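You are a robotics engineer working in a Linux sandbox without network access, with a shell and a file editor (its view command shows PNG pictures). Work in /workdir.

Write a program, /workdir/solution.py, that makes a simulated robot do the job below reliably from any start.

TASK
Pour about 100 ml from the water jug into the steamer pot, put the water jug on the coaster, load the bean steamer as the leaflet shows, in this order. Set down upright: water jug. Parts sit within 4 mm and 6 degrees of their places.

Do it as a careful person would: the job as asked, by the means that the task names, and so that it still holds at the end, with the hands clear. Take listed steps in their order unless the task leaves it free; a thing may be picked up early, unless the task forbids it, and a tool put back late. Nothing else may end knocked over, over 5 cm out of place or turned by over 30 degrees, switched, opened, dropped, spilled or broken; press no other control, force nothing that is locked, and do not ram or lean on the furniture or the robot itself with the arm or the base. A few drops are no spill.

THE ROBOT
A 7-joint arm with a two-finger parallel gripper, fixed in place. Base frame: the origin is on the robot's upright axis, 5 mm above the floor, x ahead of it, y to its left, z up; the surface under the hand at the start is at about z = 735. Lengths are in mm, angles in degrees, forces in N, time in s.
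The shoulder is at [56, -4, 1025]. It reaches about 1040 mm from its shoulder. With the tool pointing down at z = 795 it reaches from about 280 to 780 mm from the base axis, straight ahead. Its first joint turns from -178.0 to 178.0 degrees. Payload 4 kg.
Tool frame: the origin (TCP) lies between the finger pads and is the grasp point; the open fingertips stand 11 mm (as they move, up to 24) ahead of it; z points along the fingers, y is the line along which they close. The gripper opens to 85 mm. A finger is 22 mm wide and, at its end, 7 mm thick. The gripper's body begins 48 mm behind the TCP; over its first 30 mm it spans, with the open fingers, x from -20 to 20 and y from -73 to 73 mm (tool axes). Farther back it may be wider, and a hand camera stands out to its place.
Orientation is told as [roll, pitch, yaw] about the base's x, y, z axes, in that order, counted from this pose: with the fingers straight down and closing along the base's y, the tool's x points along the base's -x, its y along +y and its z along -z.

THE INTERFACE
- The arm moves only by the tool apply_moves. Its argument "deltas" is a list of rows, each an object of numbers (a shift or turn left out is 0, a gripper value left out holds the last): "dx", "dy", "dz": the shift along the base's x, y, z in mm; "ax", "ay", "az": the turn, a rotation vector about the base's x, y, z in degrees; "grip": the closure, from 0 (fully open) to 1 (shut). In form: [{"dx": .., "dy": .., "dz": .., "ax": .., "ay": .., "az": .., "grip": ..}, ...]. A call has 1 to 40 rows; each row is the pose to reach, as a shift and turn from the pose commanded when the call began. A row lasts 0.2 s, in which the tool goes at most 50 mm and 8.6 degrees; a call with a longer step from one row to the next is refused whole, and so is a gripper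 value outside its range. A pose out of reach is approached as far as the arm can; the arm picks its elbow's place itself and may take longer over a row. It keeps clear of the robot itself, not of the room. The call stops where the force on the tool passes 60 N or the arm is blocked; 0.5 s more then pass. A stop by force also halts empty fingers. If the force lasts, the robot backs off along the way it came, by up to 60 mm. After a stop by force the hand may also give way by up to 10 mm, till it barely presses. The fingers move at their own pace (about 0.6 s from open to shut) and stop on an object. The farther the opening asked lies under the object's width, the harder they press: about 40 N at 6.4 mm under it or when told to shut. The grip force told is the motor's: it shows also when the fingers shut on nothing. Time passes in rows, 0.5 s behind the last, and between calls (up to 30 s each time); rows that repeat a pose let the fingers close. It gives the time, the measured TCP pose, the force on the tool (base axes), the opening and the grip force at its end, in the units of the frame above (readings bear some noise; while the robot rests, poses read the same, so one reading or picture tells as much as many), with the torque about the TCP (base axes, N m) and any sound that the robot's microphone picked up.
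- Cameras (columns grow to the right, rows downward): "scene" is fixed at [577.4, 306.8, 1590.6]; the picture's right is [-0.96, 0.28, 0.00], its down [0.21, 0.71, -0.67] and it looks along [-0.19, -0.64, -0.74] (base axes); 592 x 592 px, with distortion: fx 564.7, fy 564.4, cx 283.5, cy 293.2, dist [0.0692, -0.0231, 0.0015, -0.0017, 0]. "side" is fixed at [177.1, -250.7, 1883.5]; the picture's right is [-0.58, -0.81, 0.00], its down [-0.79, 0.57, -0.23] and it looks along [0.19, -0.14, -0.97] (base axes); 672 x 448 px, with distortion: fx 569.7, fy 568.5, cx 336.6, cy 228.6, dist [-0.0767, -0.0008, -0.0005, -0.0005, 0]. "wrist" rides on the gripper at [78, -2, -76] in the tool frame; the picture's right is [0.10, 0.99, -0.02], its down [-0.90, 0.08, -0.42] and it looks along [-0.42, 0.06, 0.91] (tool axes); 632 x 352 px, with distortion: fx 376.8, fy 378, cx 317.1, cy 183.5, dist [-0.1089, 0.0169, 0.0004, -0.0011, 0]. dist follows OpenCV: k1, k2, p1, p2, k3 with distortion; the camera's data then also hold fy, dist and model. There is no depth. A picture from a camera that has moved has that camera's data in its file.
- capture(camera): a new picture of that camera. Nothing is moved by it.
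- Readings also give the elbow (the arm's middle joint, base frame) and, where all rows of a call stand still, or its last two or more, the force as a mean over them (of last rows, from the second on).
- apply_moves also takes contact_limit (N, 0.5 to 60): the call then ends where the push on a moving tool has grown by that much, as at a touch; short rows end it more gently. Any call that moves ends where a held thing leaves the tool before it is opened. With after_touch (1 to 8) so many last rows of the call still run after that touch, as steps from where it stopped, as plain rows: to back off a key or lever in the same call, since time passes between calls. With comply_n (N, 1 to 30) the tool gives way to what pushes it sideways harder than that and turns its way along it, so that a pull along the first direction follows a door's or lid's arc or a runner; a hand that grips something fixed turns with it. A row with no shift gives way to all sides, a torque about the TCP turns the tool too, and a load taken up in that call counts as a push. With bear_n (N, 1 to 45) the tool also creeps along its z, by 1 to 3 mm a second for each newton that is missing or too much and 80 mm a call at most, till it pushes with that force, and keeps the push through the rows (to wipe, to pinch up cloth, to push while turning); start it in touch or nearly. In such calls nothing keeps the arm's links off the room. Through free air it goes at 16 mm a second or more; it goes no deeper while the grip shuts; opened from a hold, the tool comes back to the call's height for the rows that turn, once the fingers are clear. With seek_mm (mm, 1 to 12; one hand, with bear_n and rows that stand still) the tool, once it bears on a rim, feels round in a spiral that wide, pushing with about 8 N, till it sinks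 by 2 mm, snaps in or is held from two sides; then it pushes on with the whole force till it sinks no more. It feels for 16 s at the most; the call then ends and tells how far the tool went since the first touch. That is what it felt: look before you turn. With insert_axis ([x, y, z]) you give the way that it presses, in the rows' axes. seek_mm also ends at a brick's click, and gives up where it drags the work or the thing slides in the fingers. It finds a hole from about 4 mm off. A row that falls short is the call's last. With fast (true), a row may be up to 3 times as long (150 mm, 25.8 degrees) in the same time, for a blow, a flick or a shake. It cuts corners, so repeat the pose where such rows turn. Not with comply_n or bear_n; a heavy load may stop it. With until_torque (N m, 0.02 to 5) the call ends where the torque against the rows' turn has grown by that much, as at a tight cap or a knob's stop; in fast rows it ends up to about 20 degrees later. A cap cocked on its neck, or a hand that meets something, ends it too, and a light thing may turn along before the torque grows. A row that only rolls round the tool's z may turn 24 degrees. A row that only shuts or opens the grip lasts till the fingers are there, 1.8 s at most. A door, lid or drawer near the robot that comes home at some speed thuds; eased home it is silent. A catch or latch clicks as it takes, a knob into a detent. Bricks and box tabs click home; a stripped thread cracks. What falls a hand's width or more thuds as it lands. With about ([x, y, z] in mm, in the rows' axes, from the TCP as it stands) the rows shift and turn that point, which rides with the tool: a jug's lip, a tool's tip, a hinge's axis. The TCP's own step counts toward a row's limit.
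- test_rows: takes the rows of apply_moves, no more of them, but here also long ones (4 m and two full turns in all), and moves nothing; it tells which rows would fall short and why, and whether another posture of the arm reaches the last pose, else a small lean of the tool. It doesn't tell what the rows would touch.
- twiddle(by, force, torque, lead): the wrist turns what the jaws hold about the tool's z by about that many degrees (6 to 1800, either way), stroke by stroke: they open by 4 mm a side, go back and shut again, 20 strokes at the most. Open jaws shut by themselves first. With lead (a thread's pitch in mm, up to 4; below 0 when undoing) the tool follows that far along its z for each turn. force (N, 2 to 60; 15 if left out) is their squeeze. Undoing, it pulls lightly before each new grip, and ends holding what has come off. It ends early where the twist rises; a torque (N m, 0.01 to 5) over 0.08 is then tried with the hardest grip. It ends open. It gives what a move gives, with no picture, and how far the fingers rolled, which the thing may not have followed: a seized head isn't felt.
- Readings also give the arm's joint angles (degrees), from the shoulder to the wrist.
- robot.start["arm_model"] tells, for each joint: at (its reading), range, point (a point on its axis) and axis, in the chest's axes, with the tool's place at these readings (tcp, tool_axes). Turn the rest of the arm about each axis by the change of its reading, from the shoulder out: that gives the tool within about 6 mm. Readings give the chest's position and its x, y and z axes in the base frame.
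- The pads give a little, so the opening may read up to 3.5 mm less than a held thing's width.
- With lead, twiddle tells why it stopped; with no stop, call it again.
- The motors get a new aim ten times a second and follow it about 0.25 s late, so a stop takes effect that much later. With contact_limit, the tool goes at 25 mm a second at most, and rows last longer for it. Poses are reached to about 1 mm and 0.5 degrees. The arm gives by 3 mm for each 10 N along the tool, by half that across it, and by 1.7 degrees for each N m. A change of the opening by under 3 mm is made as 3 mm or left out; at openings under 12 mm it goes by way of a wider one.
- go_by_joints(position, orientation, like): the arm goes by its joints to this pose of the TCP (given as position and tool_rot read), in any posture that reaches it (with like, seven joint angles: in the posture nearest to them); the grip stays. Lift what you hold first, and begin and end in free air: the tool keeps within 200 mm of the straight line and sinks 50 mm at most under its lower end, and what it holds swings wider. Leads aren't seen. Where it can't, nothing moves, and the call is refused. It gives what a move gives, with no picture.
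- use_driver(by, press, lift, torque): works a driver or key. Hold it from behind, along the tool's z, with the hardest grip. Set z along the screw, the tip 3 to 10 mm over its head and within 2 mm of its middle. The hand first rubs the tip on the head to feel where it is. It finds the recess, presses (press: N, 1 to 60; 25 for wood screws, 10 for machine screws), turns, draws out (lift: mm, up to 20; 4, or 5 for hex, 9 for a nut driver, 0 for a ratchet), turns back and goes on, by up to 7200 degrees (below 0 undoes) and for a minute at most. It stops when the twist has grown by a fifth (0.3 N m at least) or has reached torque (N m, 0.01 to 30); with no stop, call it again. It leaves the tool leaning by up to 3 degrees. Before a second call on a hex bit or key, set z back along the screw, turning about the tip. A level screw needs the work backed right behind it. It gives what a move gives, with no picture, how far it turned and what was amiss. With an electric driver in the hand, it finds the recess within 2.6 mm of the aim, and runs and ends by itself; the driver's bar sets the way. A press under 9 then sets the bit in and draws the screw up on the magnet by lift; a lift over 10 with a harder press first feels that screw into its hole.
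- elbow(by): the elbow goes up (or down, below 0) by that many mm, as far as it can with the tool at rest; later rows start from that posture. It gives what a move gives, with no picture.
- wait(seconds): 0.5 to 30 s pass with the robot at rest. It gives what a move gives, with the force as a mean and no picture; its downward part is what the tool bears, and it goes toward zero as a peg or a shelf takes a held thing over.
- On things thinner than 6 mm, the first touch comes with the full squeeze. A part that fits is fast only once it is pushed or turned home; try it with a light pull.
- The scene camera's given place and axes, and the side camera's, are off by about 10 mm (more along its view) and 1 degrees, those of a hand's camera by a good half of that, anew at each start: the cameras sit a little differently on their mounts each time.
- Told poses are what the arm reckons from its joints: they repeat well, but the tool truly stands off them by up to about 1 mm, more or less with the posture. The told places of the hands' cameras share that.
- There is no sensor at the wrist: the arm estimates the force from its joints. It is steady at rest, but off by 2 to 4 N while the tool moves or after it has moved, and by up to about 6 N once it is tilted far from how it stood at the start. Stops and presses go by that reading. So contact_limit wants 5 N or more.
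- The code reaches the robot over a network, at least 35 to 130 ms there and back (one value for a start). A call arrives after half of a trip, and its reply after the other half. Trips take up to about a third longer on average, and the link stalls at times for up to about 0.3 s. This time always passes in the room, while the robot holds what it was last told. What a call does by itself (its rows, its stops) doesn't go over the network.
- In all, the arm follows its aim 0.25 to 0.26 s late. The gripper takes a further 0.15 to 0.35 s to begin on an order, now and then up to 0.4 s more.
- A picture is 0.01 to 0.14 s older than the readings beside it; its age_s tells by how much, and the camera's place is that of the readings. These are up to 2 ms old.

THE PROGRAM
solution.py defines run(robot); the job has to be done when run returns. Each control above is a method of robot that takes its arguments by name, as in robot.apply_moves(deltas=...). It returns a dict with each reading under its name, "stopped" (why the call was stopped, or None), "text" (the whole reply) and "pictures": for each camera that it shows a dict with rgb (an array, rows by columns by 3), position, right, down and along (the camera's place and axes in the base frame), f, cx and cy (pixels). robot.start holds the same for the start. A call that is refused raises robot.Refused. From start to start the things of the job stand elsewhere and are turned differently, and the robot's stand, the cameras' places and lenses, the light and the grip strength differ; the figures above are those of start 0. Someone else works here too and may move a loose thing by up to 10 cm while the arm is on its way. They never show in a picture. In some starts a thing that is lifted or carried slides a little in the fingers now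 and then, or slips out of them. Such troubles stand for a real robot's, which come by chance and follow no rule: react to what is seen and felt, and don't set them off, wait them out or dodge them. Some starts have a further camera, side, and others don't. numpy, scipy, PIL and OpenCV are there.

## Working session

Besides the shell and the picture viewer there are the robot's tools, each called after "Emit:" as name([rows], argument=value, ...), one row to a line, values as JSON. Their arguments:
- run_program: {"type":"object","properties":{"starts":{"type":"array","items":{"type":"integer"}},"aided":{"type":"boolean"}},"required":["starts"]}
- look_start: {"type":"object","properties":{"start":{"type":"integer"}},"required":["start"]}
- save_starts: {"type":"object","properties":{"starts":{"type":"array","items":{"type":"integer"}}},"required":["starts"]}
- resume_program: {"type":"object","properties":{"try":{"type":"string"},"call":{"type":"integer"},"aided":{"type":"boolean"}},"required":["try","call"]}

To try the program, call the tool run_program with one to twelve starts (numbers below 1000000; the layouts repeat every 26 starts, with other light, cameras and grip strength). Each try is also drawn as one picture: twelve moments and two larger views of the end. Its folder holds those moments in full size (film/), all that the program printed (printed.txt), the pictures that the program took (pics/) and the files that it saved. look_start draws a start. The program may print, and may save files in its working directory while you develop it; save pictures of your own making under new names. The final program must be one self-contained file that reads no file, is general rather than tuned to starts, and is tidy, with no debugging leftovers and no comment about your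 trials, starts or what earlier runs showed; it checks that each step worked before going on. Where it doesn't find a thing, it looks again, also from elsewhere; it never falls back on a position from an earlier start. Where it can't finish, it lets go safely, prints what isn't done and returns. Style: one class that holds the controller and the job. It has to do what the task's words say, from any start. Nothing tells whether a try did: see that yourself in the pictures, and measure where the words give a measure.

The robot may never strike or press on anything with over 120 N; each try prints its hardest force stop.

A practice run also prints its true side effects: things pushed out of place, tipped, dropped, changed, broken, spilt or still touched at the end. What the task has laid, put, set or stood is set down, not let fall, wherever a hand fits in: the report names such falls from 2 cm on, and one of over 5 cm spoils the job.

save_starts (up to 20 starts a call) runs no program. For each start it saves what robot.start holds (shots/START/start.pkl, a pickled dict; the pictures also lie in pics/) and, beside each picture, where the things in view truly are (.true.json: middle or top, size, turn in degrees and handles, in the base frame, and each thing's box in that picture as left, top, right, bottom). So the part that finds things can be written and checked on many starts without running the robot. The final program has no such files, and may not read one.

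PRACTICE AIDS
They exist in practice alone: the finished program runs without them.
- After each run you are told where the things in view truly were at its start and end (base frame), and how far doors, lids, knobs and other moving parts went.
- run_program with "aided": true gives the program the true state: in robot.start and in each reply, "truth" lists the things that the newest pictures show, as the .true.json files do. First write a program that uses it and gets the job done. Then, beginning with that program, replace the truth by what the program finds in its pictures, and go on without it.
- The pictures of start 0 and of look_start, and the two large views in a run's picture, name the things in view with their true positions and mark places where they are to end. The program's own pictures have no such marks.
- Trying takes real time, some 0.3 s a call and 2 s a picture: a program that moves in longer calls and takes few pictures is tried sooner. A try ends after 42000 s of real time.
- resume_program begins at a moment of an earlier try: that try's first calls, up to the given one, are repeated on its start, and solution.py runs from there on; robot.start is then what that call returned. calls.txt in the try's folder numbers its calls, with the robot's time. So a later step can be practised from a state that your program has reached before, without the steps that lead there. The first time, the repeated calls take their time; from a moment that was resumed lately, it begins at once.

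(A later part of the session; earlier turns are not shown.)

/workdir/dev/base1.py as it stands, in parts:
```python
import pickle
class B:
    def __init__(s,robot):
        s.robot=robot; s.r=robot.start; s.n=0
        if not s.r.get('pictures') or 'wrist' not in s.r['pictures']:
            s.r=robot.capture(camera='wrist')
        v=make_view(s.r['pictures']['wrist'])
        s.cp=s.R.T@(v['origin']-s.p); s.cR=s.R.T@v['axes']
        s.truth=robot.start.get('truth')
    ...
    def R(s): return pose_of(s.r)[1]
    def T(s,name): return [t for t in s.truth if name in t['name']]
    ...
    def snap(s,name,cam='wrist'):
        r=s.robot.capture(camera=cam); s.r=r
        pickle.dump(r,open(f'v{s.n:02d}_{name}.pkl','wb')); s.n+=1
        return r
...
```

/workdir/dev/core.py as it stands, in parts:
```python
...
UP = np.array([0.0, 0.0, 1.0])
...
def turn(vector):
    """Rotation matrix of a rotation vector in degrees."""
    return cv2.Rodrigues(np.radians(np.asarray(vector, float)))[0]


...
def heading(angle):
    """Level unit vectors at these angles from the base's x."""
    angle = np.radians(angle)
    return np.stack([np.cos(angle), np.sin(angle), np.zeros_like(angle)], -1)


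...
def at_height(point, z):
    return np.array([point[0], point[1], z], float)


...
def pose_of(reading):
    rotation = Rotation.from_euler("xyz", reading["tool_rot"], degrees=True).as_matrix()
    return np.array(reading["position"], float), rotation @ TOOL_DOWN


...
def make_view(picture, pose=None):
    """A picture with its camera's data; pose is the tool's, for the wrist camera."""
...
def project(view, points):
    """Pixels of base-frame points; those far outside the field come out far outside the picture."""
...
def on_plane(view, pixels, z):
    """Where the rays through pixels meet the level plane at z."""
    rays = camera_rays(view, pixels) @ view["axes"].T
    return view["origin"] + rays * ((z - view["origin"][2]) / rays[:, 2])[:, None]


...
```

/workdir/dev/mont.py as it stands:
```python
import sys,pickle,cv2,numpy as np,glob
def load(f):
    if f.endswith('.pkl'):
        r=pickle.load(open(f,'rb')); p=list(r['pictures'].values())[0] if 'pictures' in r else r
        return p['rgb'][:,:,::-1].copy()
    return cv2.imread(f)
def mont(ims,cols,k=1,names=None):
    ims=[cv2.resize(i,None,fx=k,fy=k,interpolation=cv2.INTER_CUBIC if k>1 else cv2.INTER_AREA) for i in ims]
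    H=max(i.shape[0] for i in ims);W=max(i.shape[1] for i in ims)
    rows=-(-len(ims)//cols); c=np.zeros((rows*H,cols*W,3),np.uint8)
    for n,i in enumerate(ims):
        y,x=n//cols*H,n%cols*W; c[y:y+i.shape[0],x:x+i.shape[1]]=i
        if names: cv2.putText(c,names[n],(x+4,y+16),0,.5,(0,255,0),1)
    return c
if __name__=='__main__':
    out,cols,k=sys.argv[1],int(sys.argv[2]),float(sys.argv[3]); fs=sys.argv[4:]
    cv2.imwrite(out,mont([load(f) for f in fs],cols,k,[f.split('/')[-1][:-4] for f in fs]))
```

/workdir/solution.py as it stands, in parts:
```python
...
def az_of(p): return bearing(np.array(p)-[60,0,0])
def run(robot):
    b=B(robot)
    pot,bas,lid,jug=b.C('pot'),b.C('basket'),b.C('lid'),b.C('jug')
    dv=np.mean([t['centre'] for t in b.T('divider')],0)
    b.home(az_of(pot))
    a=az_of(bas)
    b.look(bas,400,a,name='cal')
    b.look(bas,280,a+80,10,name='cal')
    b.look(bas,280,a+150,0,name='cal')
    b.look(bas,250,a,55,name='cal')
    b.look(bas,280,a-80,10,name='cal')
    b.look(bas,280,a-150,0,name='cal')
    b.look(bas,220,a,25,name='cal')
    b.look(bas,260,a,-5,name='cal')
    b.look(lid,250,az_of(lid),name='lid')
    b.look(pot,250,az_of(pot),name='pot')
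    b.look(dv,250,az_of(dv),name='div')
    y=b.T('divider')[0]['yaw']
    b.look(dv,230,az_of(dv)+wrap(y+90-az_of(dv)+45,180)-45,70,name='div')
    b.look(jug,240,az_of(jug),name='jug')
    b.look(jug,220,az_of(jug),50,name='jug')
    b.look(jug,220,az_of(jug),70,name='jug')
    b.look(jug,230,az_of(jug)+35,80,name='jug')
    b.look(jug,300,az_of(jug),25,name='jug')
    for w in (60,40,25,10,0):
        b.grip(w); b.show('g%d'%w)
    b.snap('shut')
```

Emit:
run_program(starts=[12,27,29], aided=true)

```text
start 12: the program crashed; ended at 9 s after 3 calls; force stops 0; side effects: none; picture: runs/003_start12/film.png
truly, at the start (base frame, mm): water jug middle [637.0, -487.0, 784.0], turned -91.0 degrees; steamer pot middle [630.0, -86.0, 772.0], turned -85.0 degrees; coaster middle [496.0, -454.0, 740.0], turned -84.0 degrees; steamer basket middle [604.0, 102.0, 767.0], turned -86.0 degrees; steamer lid middle [639.0, 340.0, 765.0], turned -84.0 degrees; steamer divider middle [558.0, -300.0, 765.0], turned -175.0 degrees; steamer divider middle [562.0, -342.0, 765.0], turned -175.0 degrees; green bean bundle middle [463.0, -223.0, 756.0], turned -13.0 degrees; green bean bundle middle [774.0, -345.0, 748.0], turned -10.0 degrees; green bean bundle middle [343.0, -246.0, 748.0], turned -100.0 degrees; green bean bundle middle [684.0, -225.0, 748.0], turned -1.0 degrees
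truly, at the end (base frame, mm): water jug middle [637.0, -487.0, 784.0], turned -91.0 degrees; steamer pot middle [630.0, -86.0, 772.0], turned -85.0 degrees; coaster middle [496.0, -454.0, 740.0], turned -84.0 degrees; steamer basket middle [604.0, 102.0, 767.0], turned -86.0 degrees; steamer lid middle [639.0, 340.0, 765.0], turned -84.0 degrees; steamer divider middle [558.0, -300.0, 765.0], turned -175.0 degrees; steamer divider middle [562.0, -342.0, 765.0], turned -175.0 degrees; green bean bundle middle [463.0, -223.0, 756.0], turned -13.0 degrees; green bean bundle middle [774.0, -345.0, 748.0], turned -10.0 degrees; green bean bundle middle [343.0, -246.0, 748.0], turned -100.0 degrees; green bean bundle middle [684.0, -225.0, 748.0], turned -1.0 degrees; leaflet middle [886.0, -101.0, 869.0], turned -93.0 degrees
home t 7.1 [455.8, -59.6, 1130.1] [0.3, 0.0, 171.5] F [-0.4, 0.1, 0.8] M [-0.32, -0.15, -0.27] w 85.3 0.1 q [-9, 11, 0, 77, 0, 90, 0]  
cal t 8.7 [551.9, 73.7, 1066.6] [-0.4, 25.0, -169.5] F [-0.7, 0.2, -0.1] M [-0.21, -0.1, 0.02] w 85.3 0.0 q [0, 9, -8, 97, 0, 47, 2]  
Traceback (most recent call last):
  File "solution.py", line 157, in run
    b.look(bas,280,a+80,10,name='cal')
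    ~~~~~~^^^^^^^^^^^^^^^^^^^^^^^^^^^^
  File "solution.py", line 146, in look
    s.move(cam-R@s.cp,R,hold=1); s.show(name); return s.snap(name)
    ~~~~~~^^^^^^^^^^^^^^^^^^^^^
  File "solution.py", line 122, in move
    rv=turn_vector(R@s.R.T); d=p-s.p
                     ^^^
  File "solution.py", line 113, in R
    def R(s): return pose_of(s.r)[1]
                     ~~~~~~~^^^^^
  File "solution.py", line 49, in pose_of
    rotation = Rotation.from_euler("xyz", reading["tool_rot"], degrees=True).as_matrix()
                                          ~~~~~~~^^^^^^^^^^^^
KeyError: 'tool_rot'

start 27: the program crashed; ended at 10 s after 3 calls; force stops 0; side effects: none; picture: runs/003_start27/film.png
truly, at the start (base frame, mm): water jug middle [671.0, -376.0, 778.0], turned -77.0 degrees; steamer pot middle [625.0, 33.0, 766.0], turned -81.0 degrees; coaster middle [532.0, -361.0, 734.0], turned -105.0 degrees; steamer basket middle [626.0, 219.0, 761.0], turned -108.0 degrees; steamer lid middle [539.0, 430.0, 759.0], turned -110.0 degrees; steamer divider middle [610.0, -184.0, 759.0], turned -174.0 degrees; steamer divider middle [599.0, -226.0, 759.0], turned 173.0 degrees; green bean bundle middle [444.0, -156.0, 742.0], turned -91.0 degrees; green bean bundle middle [545.0, -118.0, 750.0], turned 98.0 degrees; green bean bundle middle [710.0, -119.0, 750.0], turned -48.0 degrees; green bean bundle middle [755.0, -349.0, 742.0], turned 126.0 degrees
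truly, at the end (base frame, mm): water jug middle [671.0, -376.0, 778.0], turned -77.0 degrees; steamer pot middle [625.0, 33.0, 766.0], turned -81.0 degrees; coaster middle [532.0, -361.0, 734.0], turned -105.0 degrees; steamer basket middle [626.0, 219.0, 761.0], turned -108.0 degrees; steamer lid middle [539.0, 430.0, 759.0], turned -110.0 degrees; steamer divider middle [610.0, -184.0, 759.0], turned -174.0 degrees; steamer divider middle [599.0, -226.0, 759.0], turned 173.0 degrees; green bean bundle middle [444.0, -156.0, 742.0], turned -91.0 degrees; green bean bundle middle [545.0, -118.0, 750.0], turned 98.0 degrees; green bean bundle middle [710.0, -119.0, 750.0], turned -48.0 degrees; green bean bundle middle [755.0, -349.0, 742.0], turned 126.0 degrees; leaflet middle [883.0, 66.0, 863.0], turned -83.0 degrees
home t 7.8 [459.5, 23.6, 1130.0] [0.0, 0.2, -176.6] F [0.4, -0.2, 0.9] M [-0.04, 0.13, -0.2] w 85.1 0.0 q [1, 11, -2, 77, 0, 90, 0]  
cal t 9.5 [595.5, 178.0, 1053.7] [-0.1, 24.8, -159.0] F [-0.6, 0.4, 1.7] M [-0.14, 0.13, -0.03] w 85.1 0.1 q [10, 18, -9, 87, 2, 48, 1]  
Traceback (most recent call last):
  File "solution.py", line 157, in run
    b.look(bas,280,a+80,10,name='cal')
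    ~~~~~~^^^^^^^^^^^^^^^^^^^^^^^^^^^^
  File "solution.py", line 146, in look
    s.move(cam-R@s.cp,R,hold=1); s.show(name); return s.snap(name)
    ~~~~~~^^^^^^^^^^^^^^^^^^^^^
  File "solution.py", line 122, in move
    rv=turn_vector(R@s.R.T); d=p-s.p
                     ^^^
  File "solution.py", line 113, in R
    def R(s): return pose_of(s.r)[1]
                     ~~~~~~~^^^^^
  File "solution.py", line 49, in pose_of
    rotation = Rotation.from_euler("xyz", reading["tool_rot"], degrees=True).as_matrix()
                                          ~~~~~~~^^^^^^^^^^^^
KeyError: 'tool_rot'

start 29: the program crashed; ended at 8 s after 3 calls; force stops 0; side effects: none; picture: runs/003_start29/film.png
truly, at the start (base frame, mm): water jug middle [600.0, -478.0, 792.0], turned -134.0 degrees; steamer pot middle [586.0, -84.0, 779.0], turned -106.0 degrees; coaster middle [428.0, -425.0, 747.0], turned -116.0 degrees; steamer basket middle [591.0, 134.0, 774.0], turned -92.0 degrees; steamer lid middle [596.0, 319.0, 773.0], turned -94.0 degrees; steamer divider middle [531.0, -289.0, 772.0], turned 164.0 degrees; steamer divider middle [520.0, -329.0, 772.0], turned 151.0 degrees; green bean bundle middle [488.0, -383.0, 756.0], turned -26.0 degrees; green bean bundle middle [516.0, -594.0, 756.0], turned -18.0 degrees; green bean bundle middle [431.0, -76.0, 756.0], turned -67.0 degrees; green bean bundle middle [684.0, -355.0, 756.0], turned -74.0 degrees
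truly, at the end (base frame, mm): water jug middle [600.0, -478.0, 792.0], turned -134.0 degrees; steamer pot middle [586.0, -84.0, 779.0], turned -106.0 degrees; coaster middle [428.0, -425.0, 747.0], turned -116.0 degrees; steamer basket middle [591.0, 134.0, 774.0], turned -92.0 degrees; steamer lid middle [596.0, 319.0, 773.0], turned -94.0 degrees; steamer divider middle [531.0, -289.0, 772.0], turned 164.0 degrees; steamer divider middle [520.0, -329.0, 772.0], turned 151.0 degrees; green bean bundle middle [488.0, -383.0, 756.0], turned -26.0 degrees; green bean bundle middle [516.0, -594.0, 756.0], turned -18.0 degrees; green bean bundle middle [431.0, -76.0, 756.0], turned -67.0 degrees; green bean bundle middle [684.0, -355.0, 756.0], turned -74.0 degrees
home t 6.0 [455.3, -62.9, 1130.2] [0.3, -0.1, 171.2] F [0.4, -0.1, 1.8] M [-0.19, 0.04, 0.05] w 85.3 0.2 q [-8, 11, 0, 77, 0, 90, 0]  
cal t 7.8 [522.2, 128.9, 1067.2] [-0.5, 25.1, -166.1] F [1.7, -0.9, 0.8] M [-0.09, 0.03, 0.29] w 85.3 0.1 q [5, 7, -11, 100, 2, 47, -3]  
Traceback (most recent call last):
  File "solution.py", line 157, in run
    b.look(bas,280,a+80,10,name='cal')
    ~~~~~~^^^^^^^^^^^^^^^^^^^^^^^^^^^^
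  File "solution.py", line 146, in look
    s.move(cam-R@s.cp,R,hold=1); s.show(name); return s.snap(name)
    ~~~~~~^^^^^^^^^^^^^^^^^^^^^
  File "solution.py", line 122, in move
    rv=turn_vector(R@s.R.T); d=p-s.p
                     ^^^
  File "solution.py", line 113, in R
    def R(s): return pose_of(s.r)[1]
                     ~~~~~~~^^^^^
  File "solution.py", line 49, in pose_of
    rotation = Rotation.from_euler("xyz", reading["tool_rot"], degrees=True).as_matrix()
                                          ~~~~~~~^^^^^^^^^^^^
KeyError: 'tool_rot'
```

```bash
cd /workdir; python3 - <<'E'
s=open('dev/base1.py').read()
s=s.replace("r=s.robot.capture(camera=cam); s.r=r","r={**s.r,**s.robot.capture(camera=cam)}; s.last=r")
s=s.replace("s.r=robot.capture(camera='wrist')","s.r=robot.wait(seconds=0.5); s.r={**s.r,**robot.capture(camera='wrist')}")
s=s.replace("if not s.r.get('pictures') or","if 'position' not in s.r or not s.r.get('pictures') or")
s=s.replace("import pickle\n","import pickle,builtins\n_log=open('log.txt','w')\ndef print(*a): builtins.print(*a,file=_log,flush=True)\n")
open('dev/base1.py','w').write(s)
t=open('solution.py').read(); open('dev/run1.py','w').write(t[t.index('def run(robot)'):])
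E
cat dev/core.py dev/base1.py dev/run1.py > solution.py; python3 -c "
import pickle;r=pickle.load(open('runs/003_start12/v00_cal.pkl','rb'));print(r.keys(),r['text']);print([t for t in r['truth'] if 'leaf' in t['name']])"
```

```text
dict_keys(['stopped', 'text', 'taken', 'truth', 'pictures']) taken
[{'name': 'leaflet', 'centre': [886.0, -101.0, 869.0], 'size': [420.0, 193.0, 265.0], 'yaw': -93.0, 'tilt': 0, 'foot_top_z': [737.0, 1002.0]}]
```

Emit:
run_program(starts=[27,29], aided=true)

```text
start 27: the program ran to its end; ended at 61 s after 41 calls; force stops 0; side effects: none; picture: runs/004_start27/film.png
truly, at the start (base frame, mm): water jug middle [671.0, -376.0, 778.0], turned -77.0 degrees; steamer pot middle [625.0, 33.0, 766.0], turned -81.0 degrees; coaster middle [532.0, -361.0, 734.0], turned -105.0 degrees; steamer basket middle [626.0, 219.0, 761.0], turned -108.0 degrees; steamer lid middle [539.0, 430.0, 759.0], turned -110.0 degrees; steamer divider middle [610.0, -184.0, 759.0], turned -174.0 degrees; steamer divider middle [599.0, -226.0, 759.0], turned 173.0 degrees; green bean bundle middle [444.0, -156.0, 742.0], turned -91.0 degrees; green bean bundle middle [545.0, -118.0, 750.0], turned 98.0 degrees; green bean bundle middle [710.0, -119.0, 750.0], turned -48.0 degrees; green bean bundle middle [755.0, -349.0, 742.0], turned 126.0 degrees
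truly, at the end (base frame, mm): water jug middle [671.0, -376.0, 778.0], turned -77.0 degrees; steamer pot middle [632.0, 37.0, 766.0], turned -83.0 degrees; coaster middle [532.0, -361.0, 734.0], turned -105.0 degrees; steamer basket middle [626.0, 219.0, 761.0], turned -108.0 degrees; steamer lid middle [539.0, 430.0, 759.0], turned -110.0 degrees; steamer divider middle [610.0, -184.0, 759.0], turned -174.0 degrees; steamer divider middle [599.0, -226.0, 759.0], turned 173.0 degrees; green bean bundle middle [444.0, -156.0, 742.0], turned -91.0 degrees; green bean bundle middle [545.0, -118.0, 750.0], turned 98.0 degrees; green bean bundle middle [710.0, -119.0, 750.0], turned -48.0 degrees; green bean bundle middle [755.0, -349.0, 742.0], turned 126.0 degrees; small cutting board middle [607.0, -165.0, 742.0], turned -97.0 degrees

start 29: the program ran to its end; ended at 58 s after 41 calls; force stops 0; side effects: none; picture: runs/004_start29/film.png
truly, at the start (base frame, mm): water jug middle [600.0, -478.0, 792.0], turned -134.0 degrees; steamer pot middle [586.0, -84.0, 779.0], turned -106.0 degrees; coaster middle [428.0, -425.0, 747.0], turned -116.0 degrees; steamer basket middle [591.0, 134.0, 774.0], turned -92.0 degrees; steamer lid middle [596.0, 319.0, 773.0], turned -94.0 degrees; steamer divider middle [531.0, -289.0, 772.0], turned 164.0 degrees; steamer divider middle [520.0, -329.0, 772.0], turned 151.0 degrees; green bean bundle middle [488.0, -383.0, 756.0], turned -26.0 degrees; green bean bundle middle [516.0, -594.0, 756.0], turned -18.0 degrees; green bean bundle middle [431.0, -76.0, 756.0], turned -67.0 degrees; green bean bundle middle [684.0, -355.0, 756.0], turned -74.0 degrees
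truly, at the end (base frame, mm): water jug middle [600.0, -478.0, 792.0], turned -134.0 degrees; steamer pot middle [586.0, -84.0, 779.0], turned -106.0 degrees; coaster middle [428.0, -425.0, 747.0], turned -116.0 degrees; steamer basket middle [591.0, 134.0, 774.0], turned -92.0 degrees; steamer lid middle [596.0, 319.0, 773.0], turned -94.0 degrees; steamer divider middle [531.0, -289.0, 772.0], turned 164.0 degrees; steamer divider middle [520.0, -329.0, 772.0], turned 151.0 degrees; green bean bundle middle [488.0, -383.0, 756.0], turned -26.0 degrees; green bean bundle middle [516.0, -594.0, 756.0], turned -18.0 degrees; green bean bundle middle [431.0, -76.0, 756.0], turned -67.0 degrees; green bean bundle middle [684.0, -355.0, 756.0], turned -74.0 degrees; small cutting board middle [536.0, -270.0, 755.0], turned -106.0 degrees
```

```bash
cd /workdir; cut -c1-170 runs/004_start27/log.txt; python3 dev/mont.py tmp/a.png 3 1 runs/004_start27/v1[0-7]*.pkl runs/004_start29/v1[2-5]*.pkl
```

```text
home t 7.8 [459.7, 22.9, 1130.3] [0.2, 0.0, -177.0] F [0.3, -0.6, 0.6] M [-0.01, 0.16, -0.15] w 85.1 0.0 q [1, 11, -2, 77, 0, 90, 0]  
cal t 9.6 [595.2, 178.7, 1053.2] [-0.3, 24.9, -158.7] F [-0.5, 0.3, 1.9] M [-0.13, 0.14, -0.04] w 85.1 0.1 q [10, 18, -9, 88, 2, 48, 1]  
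cal t 12.6 [643.5, 225.0, 938.9] [0.3, 10.0, -78.7] F [-0.1, 0.6, 0.4] M [-0.19, 0.04, -0.14] w 85.1 0.1 q [6, 49, -25, 54, 9, 76, 76]  
cal t 15.2 [595.7, 243.1, 936.5] [-0.3, 0.0, -8.8] F [2.0, -0.3, -0.2] M [0.02, 0.39, -0.24] w 85.1 0.1 q [8, 47, -36, 62, 26, 77, 130]  
cal t 20.0 [530.6, 163.2, 862.3] [0.3, 55.1, -158.7] F [1.3, 2.7, 2.5] M [-0.48, 0.53, -0.34] w 85.1 0.1 q [-24, 61, -62, 143, -27, -70, 56]  
cal t 23.2 [610.6, 207.5, 938.9] [0.3, 9.7, 121.1] F [0.6, -0.8, -0.5] M [0.08, 0.15, -0.18] w 85.1 0.0 q [0, 56, -64, 63, -122, -90, 65]  
cal t 25.8 [590.7, 204.6, 936.8] [-0.2, 0.3, 51.1] F [1.4, 0.5, -0.5] M [-0.08, 0.4, -0.11] w 85.1 0.1 q [-3, 52, -58, 67, -137, -82, 2]  
cal t 30.4 [590.3, 189.6, 873.5] [-0.1, 25.1, -158.8] F [1.4, 0.3, 1.9] M [-0.17, 0.4, -0.12] w 85.1 0.0 q [-22, 58, -76, 104, -95, -56, 117]  
cal t 32.5 [668.5, 216.3, 914.9] [0.0, -5.2, -158.8] F [0.5, -0.1, 0.3] M [-0.13, 0.12, -0.1] w 85.1 0.0 q [6, 69, -72, 33, -117, -102, 162]  
lid t 34.8 [518.0, 387.8, 902.2] [0.1, 25.1, -138.0] F [0.4, 0.6, 1.0] M [-0.2, 0.22, -0.22] w 85.1 0.1 q [0, 58, -77, 95, -100, -60, 125]  
pot t 37.4 [582.7, 13.3, 908.7] [-0.4, 25.1, -176.8] F [0.6, 0.3, 1.8] M [-0.08, 0.25, -0.18] w 85.1 0.0 q [-45, 52, -80, 109, -101, -56, 118]  
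div t 39.3 [557.8, -205.6, 902.0] [0.2, 25.2, 159.4] F [0.3, 0.8, -0.5] M [-0.18, 0.06, -0.17] w 85.1 0.0 q [-67, 52, -77, 107, -100, -56, 118]  
SHORT [1.31515791 0.08927119 4.02195998] t: 42.5
position: [577.9, -89.5, 819.1]
tool_rot: [-1.0, 68.9, 94.9]
force: [-0.2, -1.8, 9.7]
moment: [1.03, 0.31, -0.16]
grip_width: 85.1
grip_force: 0.0
joint angles: [3.8, 70.0, -32.0, 87.1, -94.6,
div t 42.5 [577.9, -89.5, 819.1] [-1.0, 68.9, 94.9] F [-0.2, -1.8, 9.7] M [1.03, 0.31, -0.16] w 85.1 0.0 q [3, 70, -32, 87, -94, -101, 21]  
SHORT [-0.8127257  -0.08416568 -4.45433692] t: 45.8
position: [624.5, -367.2, 906.4]
tool_rot: [0.1, 25.8, 148.7]
force: [-0.2, 0.7, 1.2]
moment: [0.05, 0.17, -0.25]
grip_width: 85.1
grip_force: 0.1
joint angles: [-64.8, 58.7, -68.4, 79.9, -107
jug t 45.8 [624.5, -367.2, 906.4] [0.1, 25.8, 148.7] F [-0.2, 0.7, 1.2] M [0.05, 0.17, -0.25] w 85.1 0.1 q [-64, 58, -68, 79, -107, -57, 136]  
jug t 48.0 [588.8, -342.7, 862.3] [0.2, 49.7, 148.7] F [1.4, 0.8, 2.0] M [-0.08, 0.36, -0.35] w 85.1 0.0 q [-72, 60, -62, 115, -45, -47, 76]  
jug t 49.5 [569.2, -330.6, 826.8] [-0.6, 70.4, 147.6] F [2.1, 1.7, 1.2] M [0.18, 0.28, -0.44] w 85.1 0.1 q [-74, 83, -57, 127, 0, -78, 62]  
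jug t 52.1 [545.7, -399.3, 813.1] [0.9, 79.8, -175.6] F [0.1, 2.3, 3.3] M [-0.08, 0.45, -0.39] w 85.1 0.1 q [-107, 113, -86, 97, 63, 16, 51]  
jug t 55.1 [623.9, -370.1, 971.3] [0.1, 25.1, 148.3] F [1.2, 0.3, 1.0] M [-0.05, 0.17, -0.28] w 85.1 0.0 q [-39, 37, -10, 74, 9, 44, -4]  
g60 t 56.3 [623.7, -370.4, 970.8] [0.1, 25.1, 148.3] F [1.2, 0.2, 1.8] M [-0.03, 0.25, -0.24] w 59.9 0.0 q [-39, 37, -10, 74, 9, 44, -4]  {'mean force': [1.29, 0.27, 1.57
g40 t 57.4 [623.7, -370.4, 970.9] [0.1, 25.1, 148.3] F [1.3, 0.2, 1.7] M [-0.03, 0.25, -0.24] w 40.0 0.1 q [-39, 37, -10, 74, 9, 44, -4]  {'mean force': [1.3, 0.24, 1.78]
g25 t 58.6 [623.7, -370.4, 970.9] [0.1, 25.1, 148.3] F [1.3, 0.3, 1.8] M [-0.03, 0.26, -0.25] w 25.2 0.0 q [-39, 37, -10, 74, 9, 44, -4]  {'mean force': [1.28, 0.22, 1.79
g10 t 59.7 [623.7, -370.4, 970.9] [0.1, 25.1, 148.3] F [1.4, 0.2, 1.8] M [-0.03, 0.26, -0.24] w 10.1 0.1 q [-39, 37, -10, 74, 9, 44, -4]  {'mean force': [1.29, 0.22, 1.79
g0 t 60.9 [623.7, -370.4, 970.9] [0.1, 25.1, 148.3] F [1.3, 0.2, 1.8] M [-0.02, 0.25, -0.24] w 0.0 17.9 q [-39, 37, -10, 74, 9, 44, -4]  {'mean force': [1.29, 0.2, 1.78]}
```

View /workdir/tmp/a.png

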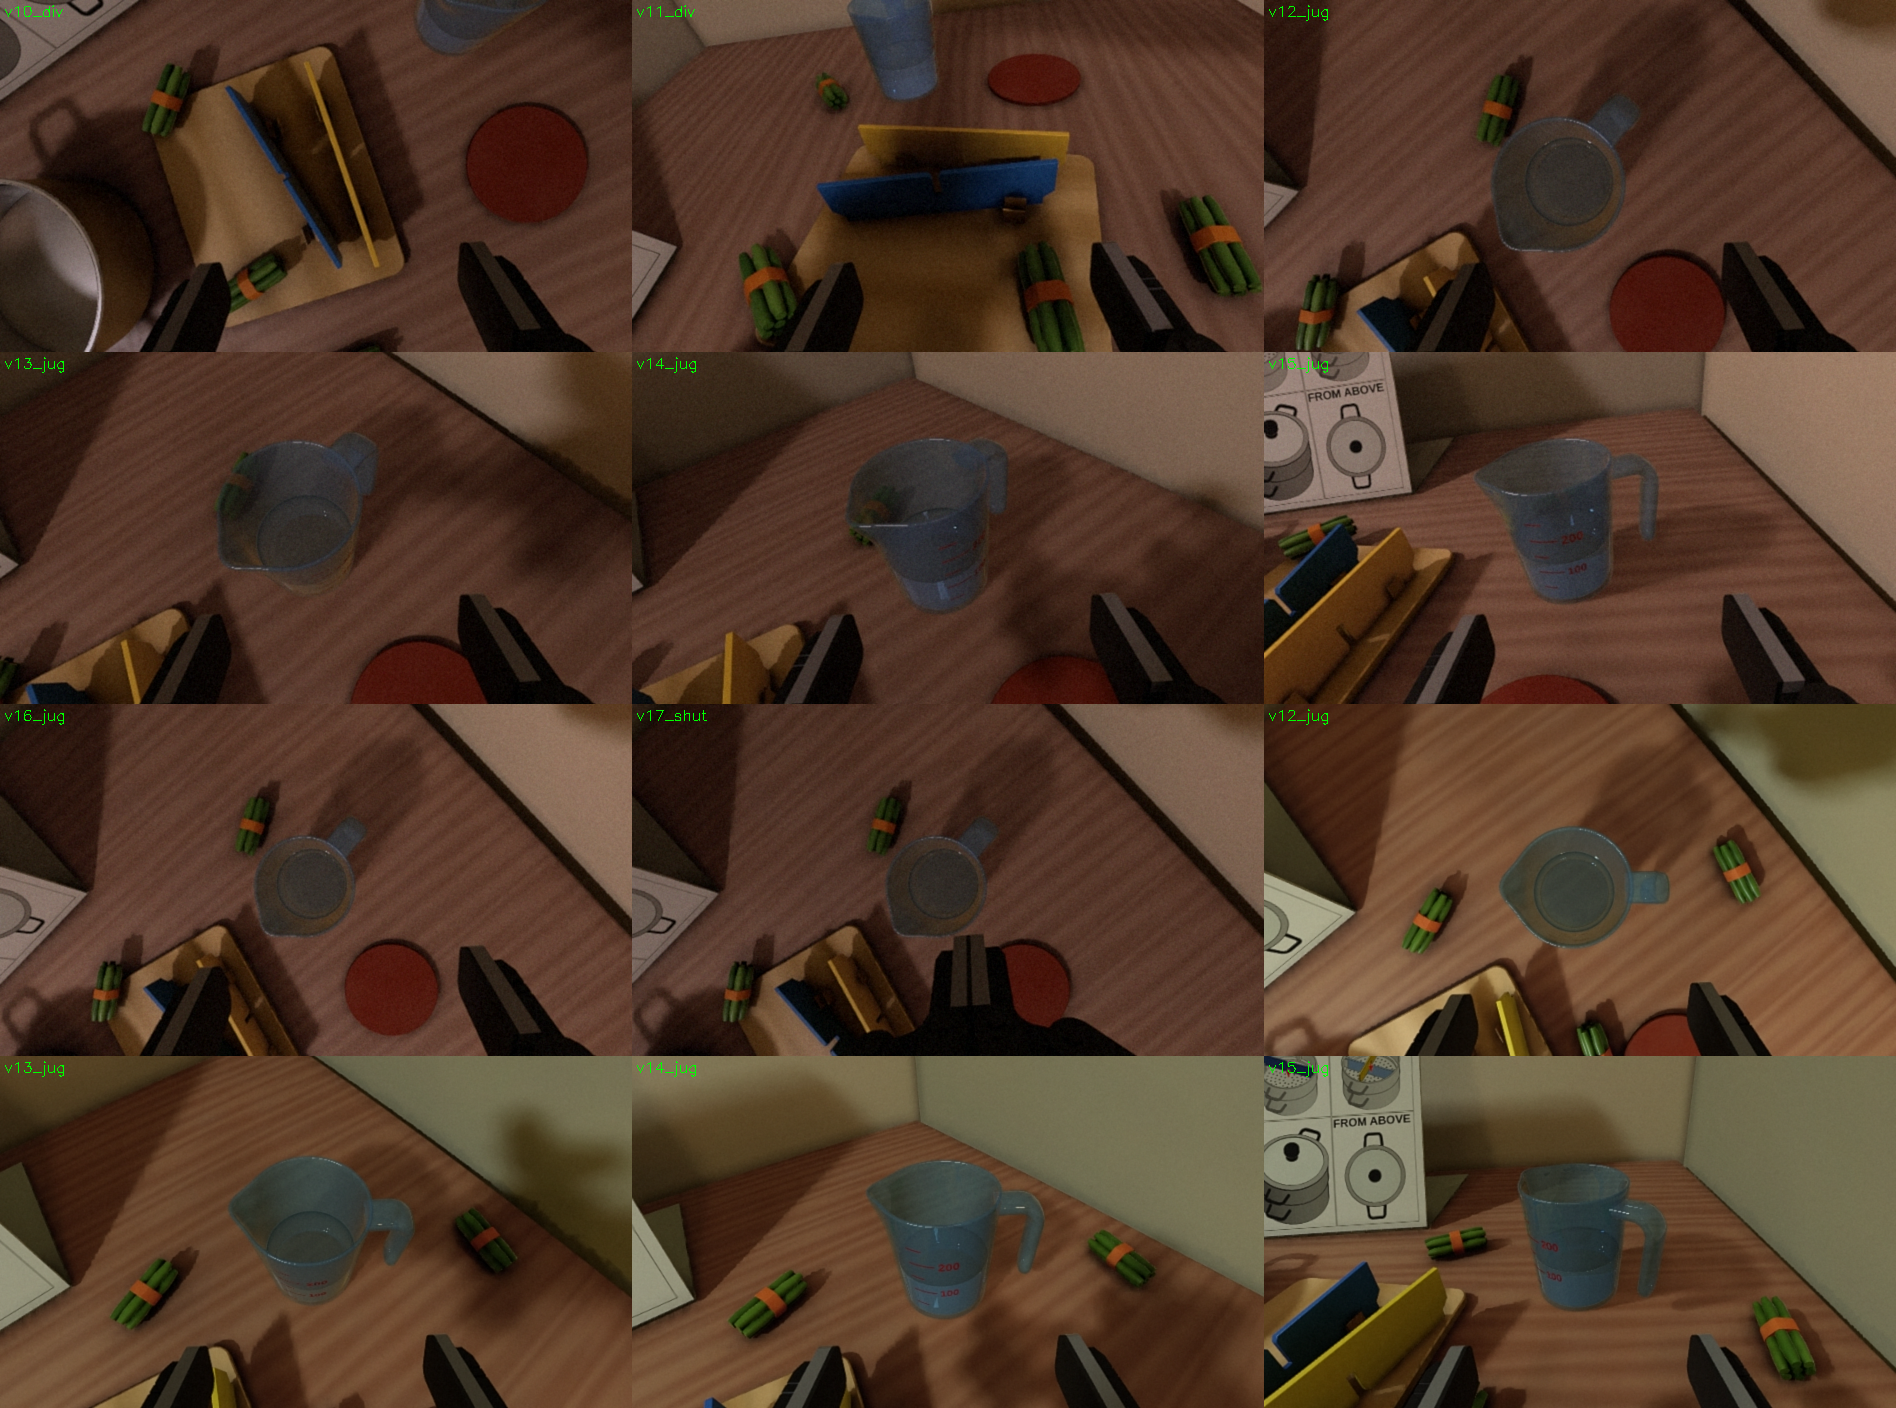

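```bash
cd /workdir; cat > dev/off.py <<'E'
import sys,glob,pickle,json
sys.path.insert(0,'/workdir/dev')
from core import *
from mont import mont
np.set_printoptions(precision=2,suppress=True,linewidth=160)
def lv(f):
    r=pickle.load(open(f,'rb')); k=list(r['pictures'])[0]
    v=make_view(r['pictures'][k],pose_of(r) if 'tool_rot' in r else None); v['truth']=r.get('truth'); v['name']=f.split('/')[-1][:-4]; v['r']=r
    return v
def tr(v,n): return [t for t in v['truth'] if n in t['name']]
def bright(im,target=110):
    im=im.astype(np.float32); return np.clip(im*target/max(np.percentile(im,70),1),0,255).astype(np.uint8)
def save(name,im): cv2.imwrite('/workdir/tmp/'+name+'.png',im[:,:,::-1] if im.ndim==3 else im)
E
cat > tmp/h.py <<'E'
import sys;sys.path.insert(0,'dev')
from off import *
def dots(v,sig):
    g=np.log(cv2.GaussianBlur(v['rgb'].astype(np.float32).mean(2),(0,0),0.6)+8)
    a=cv2.GaussianBlur(g,(0,0),sig)
    xx=cv2.Sobel(a,-1,2,0)/4;yy=cv2.Sobel(a,-1,0,2)/4;xy=cv2.Sobel(a,-1,1,1)/4
    l=((xx+yy)/2-np.sqrt(((xx-yy)/2)**2+xy**2))*sig**2
    m=(l==cv2.dilate(l,np.ones((5,5))))&(l>0.05)
    y,x=np.nonzero(m); return np.c_[x,y].astype(float),l[m]
ims=[]
for f in ['runs/004_start29/v06_cal.pkl','runs/004_start27/v06_cal.pkl','runs/002_start12/v04_basket.pkl']:
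    v=lv(f);t=tr(v,'basket')[0];px,l=dots(v,1.6)
    P=on_plane(v,px,t['foot_top_z'][0]+2)-t['centre'];k=np.hypot(P[:,0],P[:,1])<70
    k&=l>0.5*np.median(l[k]);P=P[k];P-=P.mean(0);P=P@turn([0,0,t['yaw']])
    r=np.hypot(P[:,0],P[:,1]);a=np.degrees(np.arctan2(P[:,1],P[:,0]))%360
    o=np.argsort(r);cut=np.nonzero(np.diff(r[o])>4)[0]+1
    print(f,np.median(l[k]))
    for g in np.split(o,cut):
        n=len(g);z=np.exp(1j*np.radians(a[g])*n).mean();print(n,r[g].mean().round(2),abs(z).round(2),(np.degrees(np.angle(z))/n%(360/n)).round(1))
E
python3 tmp/h.py
```

```text
runs/004_start29/v06_cal.pkl 0.398131
8 13.55 0.99 23.5
12 25.25 0.99 15.7
20 36.82 0.99 9.7
24 48.56 0.99 8.3
32 60.24 0.99 6.3
runs/004_start27/v06_cal.pkl 0.41504914
8 13.81 0.99 22.7
12 25.68 0.99 15.1
20 37.42 0.99 9.0
24 49.27 0.99 7.5
32 61.08 0.99 5.6
runs/002_start12/v04_basket.pkl 0.47475192
8 13.37 0.99 22.4
12 24.86 1.0 14.9
20 36.47 1.0 8.6
24 47.99 1.0 7.1
32 59.51 0.99 5.2
```

```bash
cd /workdir; cat > tmp/ba.py <<'E'
import sys;sys.path.insert(0,'dev')
from off import *
from scipy.spatial import cKDTree
def dots(v,sig):
    g=np.log(cv2.GaussianBlur(v['rgb'].astype(np.float32).mean(2),(0,0),0.6)+8)
    a=cv2.GaussianBlur(g,(0,0),sig)
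    xx=cv2.Sobel(a,-1,2,0)/4;yy=cv2.Sobel(a,-1,0,2)/4;xy=cv2.Sobel(a,-1,1,1)/4
    l=((xx+yy)/2-np.sqrt(((xx-yy)/2)**2+xy**2))*sig**2
    m=(l==cv2.dilate(l,np.ones((5,5))))&(l>0.03); m[:2]=m[-2:]=0;m[:,:2]=m[:,-2:]=0
    y,x=np.nonzero(m); L=xx+yy
    dx=(L[y,x+1]-L[y,x-1])/2/(2*L[y,x]-L[y,x+1]-L[y,x-1]+1e-9);dy=(L[y+1,x]-L[y-1,x])/2/(2*L[y,x]-L[y+1,x]-L[y-1,x]+1e-9)
    return np.c_[x+np.clip(dx,-1,1),y+np.clip(dy,-1,1)],l[m]
N=[8,12,20,24,32]
def pat(rs): return np.vstack([r*heading((np.arange(n)+.5)*360/n) for r,n in zip(rs,N)])
def fix(v,x):
    w=dict(v);p,R=v['pose'];w['origin']=v['origin']+R@x[:3];w['axes']=v['axes']@turn(x[3:6]);return w
def cal(run,idx=range(8),free=False,verbose=True):
    V=[lv(sorted(glob.glob(run+'/v*.pkl'))[i]) for i in idx];t=tr(V[0],'basket')[0]
    c=at_height(t['centre'],t['foot_top_z'][0]+2);rs=13.5+11.625*np.arange(5)
    obs=[]
    for v in V:
        px,l=dots(v,1.2);T=cKDTree(px);u=project(v,pat(rs)@turn([0,0,t['yaw']]).T+c)
        sh=np.mgrid[-16:17,-16:17].reshape(2,-1).T
        s=sh[np.argmin([np.minimum(T.query(u+a)[0],3).sum() for a in sh])];u=u+s
        for it in range(3):
            d,j=T.query(u);k=d<(3,2,1)[it];A=np.c_[u,np.ones(len(u))];u=A@np.linalg.lstsq(A[k],px[j[k]],rcond=None)[0]
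        obs.append((k,px[j[k]]))
    def res(x,sep=False):
        P=pat(rs+x[10:15])@turn([0,0,x[9]]).T+x[6:9]
        r=[project(fix(v,x),P[k])-p for v,(k,p) in zip(V,obs)]
        if sep: return r
        return np.r_[np.vstack(r).ravel(),x[10:15]*(0.01 if free else 100)]
    s=optimize.least_squares(res,np.r_[np.zeros(6),c,t['yaw'],np.zeros(5)]);x=s.x
    print(run,list(idx),'he',x[:6],'err',x[6:9]-c,(x[9]-t['yaw']).round(2),rs+x[10:15] if free else '')
    if verbose:
      for r in res(x,True): print('  ',len(r),r.mean(0),r.std(0))
    return x
if __name__=='__main__':
  for run in ['runs/004_start29','runs/004_start27']:
    x=cal(run,free=True);x=cal(run,verbose=False);np.save(run+'/he.npy',x)
    for idx in ([0,1,4,6],[1,4,6],[2,5,6],[0,1,4,6,7]): cal(run,idx,verbose=False)
E
python3 tmp/ba.py
```

```text
runs/004_start29 [0, 1, 2, 3, 4, 5, 6, 7] he [ 3.48 -2.86 -7.14  0.47 -0.11  1.1 ] err [0.14 1.16 2.37] -0.34 [13.91 25.86 37.77 49.7  61.64]
   96 [-0.   -0.02] [0.09 0.09]
   96 [ 0.09 -0.02] [0.05 0.06]
   96 [0.13 0.2 ] [0.06 0.09]
   96 [-0.07  0.01] [0.14 0.09]
   96 [0.1  0.15] [0.07 0.09]
   96 [-0.17 -0.31] [0.07 0.06]
   96 [ 0.07 -0.05] [0.1  0.08]
   96 [-0.15  0.06] [0.05 0.06]
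runs/004_start29 [0, 1, 2, 3, 4, 5, 6, 7] he [ 0.76 -2.5  -1.51  0.51 -0.12  0.47] err [0.06 1.13 3.84] 0.29 
runs/004_start29 [0, 1, 4, 6] he [ 0.76 -2.44 -0.3   0.48 -0.12  0.8 ] err [0.15 1.04 2.65] -0.05 
runs/004_start29 [1, 4, 6] he [-2.28 -2.84  0.45  1.03 -0.06  0.28] err [0.15 1.05 0.51] 0.48 
runs/004_start29 [2, 5, 6] he [-1.62 -5.89 -1.48  1.04  0.55 -0.35] err [-0.15  1.35  2.59] 1.17 
runs/004_start29 [0, 1, 4, 6, 7] he [ 0.84 -2.47 -0.44  0.47 -0.12  0.49] err [0.13 1.02 2.86] 0.27 
runs/004_start27 [0, 1, 2, 3, 4, 5, 6, 7] he [-3.05  8.36 -1.38  1.09 -0.49 -0.3 ] err [-0.37 -0.48 -0.27] 0.22 [13.85 25.75 37.6  49.47 61.33]
   96 [-0.33  0.23] [0.11 0.13]
   96 [ 0.64 -0.29] [0.11 0.08]
   94 [0.57 0.46] [0.16 0.1 ]
   96 [ 0.06 -0.08] [0.2 0.1]
   96 [ 0.27 -0.17] [0.08 0.1 ]
   96 [-0.68 -0.8 ] [0.15 0.14]
   96 [-0.13  0.25] [0.13 0.12]
   95 [-0.39  0.41] [0.18 0.14]
runs/004_start27 [0, 1, 2, 3, 4, 5, 6, 7] he [-5.43  7.68  3.8   1.09 -0.47 -0.26] err [-0.37 -0.48  0.36] 0.18 
runs/004_start27 [0, 1, 4, 6] he [-5.43  7.92  2.    1.09 -0.55  3.72] err [-0.58 -0.56  1.9 ] -3.79 
runs/004_start27 [1, 4, 6] he [-6.99  6.94  2.23  1.46 -0.35  2.12] err [-0.56 -0.56  0.59] -2.18 
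runs/004_start27 [2, 5, 6] he [-3.97 -0.99 -2.14  1.28  1.35 -1.58] err [-1.6  -0.05  5.03] 1.74 
runs/004_start27 [0, 1, 4, 6, 7] he [-5.48  8.07  3.71  1.09 -0.51 -0.14] err [-0.26 -0.72  0.31] 0.04 
```

```bash
cd /workdir; sed -i 's/rs=13.5+11.625\*np.arange(5)/rs=14.+12*np.arange(5)/' tmp/ba.py; cat >> dev/off.py <<'E'
def fix(v,x):
    w=dict(v);p,R=v['pose'];w['origin']=v['origin']+R@x[:3];w['axes']=v['axes']@turn(x[3:6]);return w
def rect(v,o,ex,ey,xr,yr,k=4,grid=10,gain=110):
    xs=np.arange(xr[0],xr[1],1/k);ys=np.arange(yr[1],yr[0],-1/k)
    P=np.array(o,float)+xs[None,:,None]*ex+ys[:,None,None]*ey
    im=cv2.remap(v['rgb'],project(v,P).astype(np.float32),None,cv2.INTER_CUBIC);im=bright(im,gain)
    if grid:
        for x in range(-300,300,grid):
            for y in range(-300,300,grid):
                cv2.circle(im,(int((x-xr[0])*k),int((yr[1]-y)*k)),1 if x and y else 2,(255,255,0) if x%50 and y%50 else (0,255,0),-1)
    return im
E
cat > tmp/g.py <<'E'
import sys;sys.path.insert(0,'dev');sys.path.insert(0,'tmp')
from off import *
from ba import cal
cal('runs/004_start27',verbose=False)
run='runs/004_start29';x=cal(run,verbose=False);np.save(run+'/he.npy',x)
V=[fix(lv(f),x) for f in sorted(glob.glob(run+'/v*.pkl'))]
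z=x[8]-2
t=tr(V[14],'jug')[0];o=at_height(t['centre'],z);e=heading(t['yaw']);n=np.cross(UP,e)
a=rect(V[14],o,e,UP,(-70,70),(-20,115),5);b=rect(V[12],o+95*UP,e,n,(-70,70),(-65,65),5)
t=tr(V[6],'basket')[0];o=at_height(x[6:9],z);e=heading(x[9]);n=np.cross(UP,e)
c=rect(V[6],o+60*UP,e,n,(-40,100),(-10,125),5);d=rect(V[3],o,e,UP,(-100,40),(-40,90),5)
save('a',mont([a,b,c,d],2))
E
python3 tmp/g.py
```

```text
runs/004_start27 [0, 1, 2, 3, 4, 5, 6, 7] he [-1.89  8.7  -3.91  1.08 -0.5  -0.32] err [-0.37 -0.49 -0.58] 0.24 
runs/004_start29 [0, 1, 2, 3, 4, 5, 6, 7] he [ 4.08 -2.92 -8.38  0.46 -0.11  1.23] err [0.15 1.17 2.05] -0.46 
```

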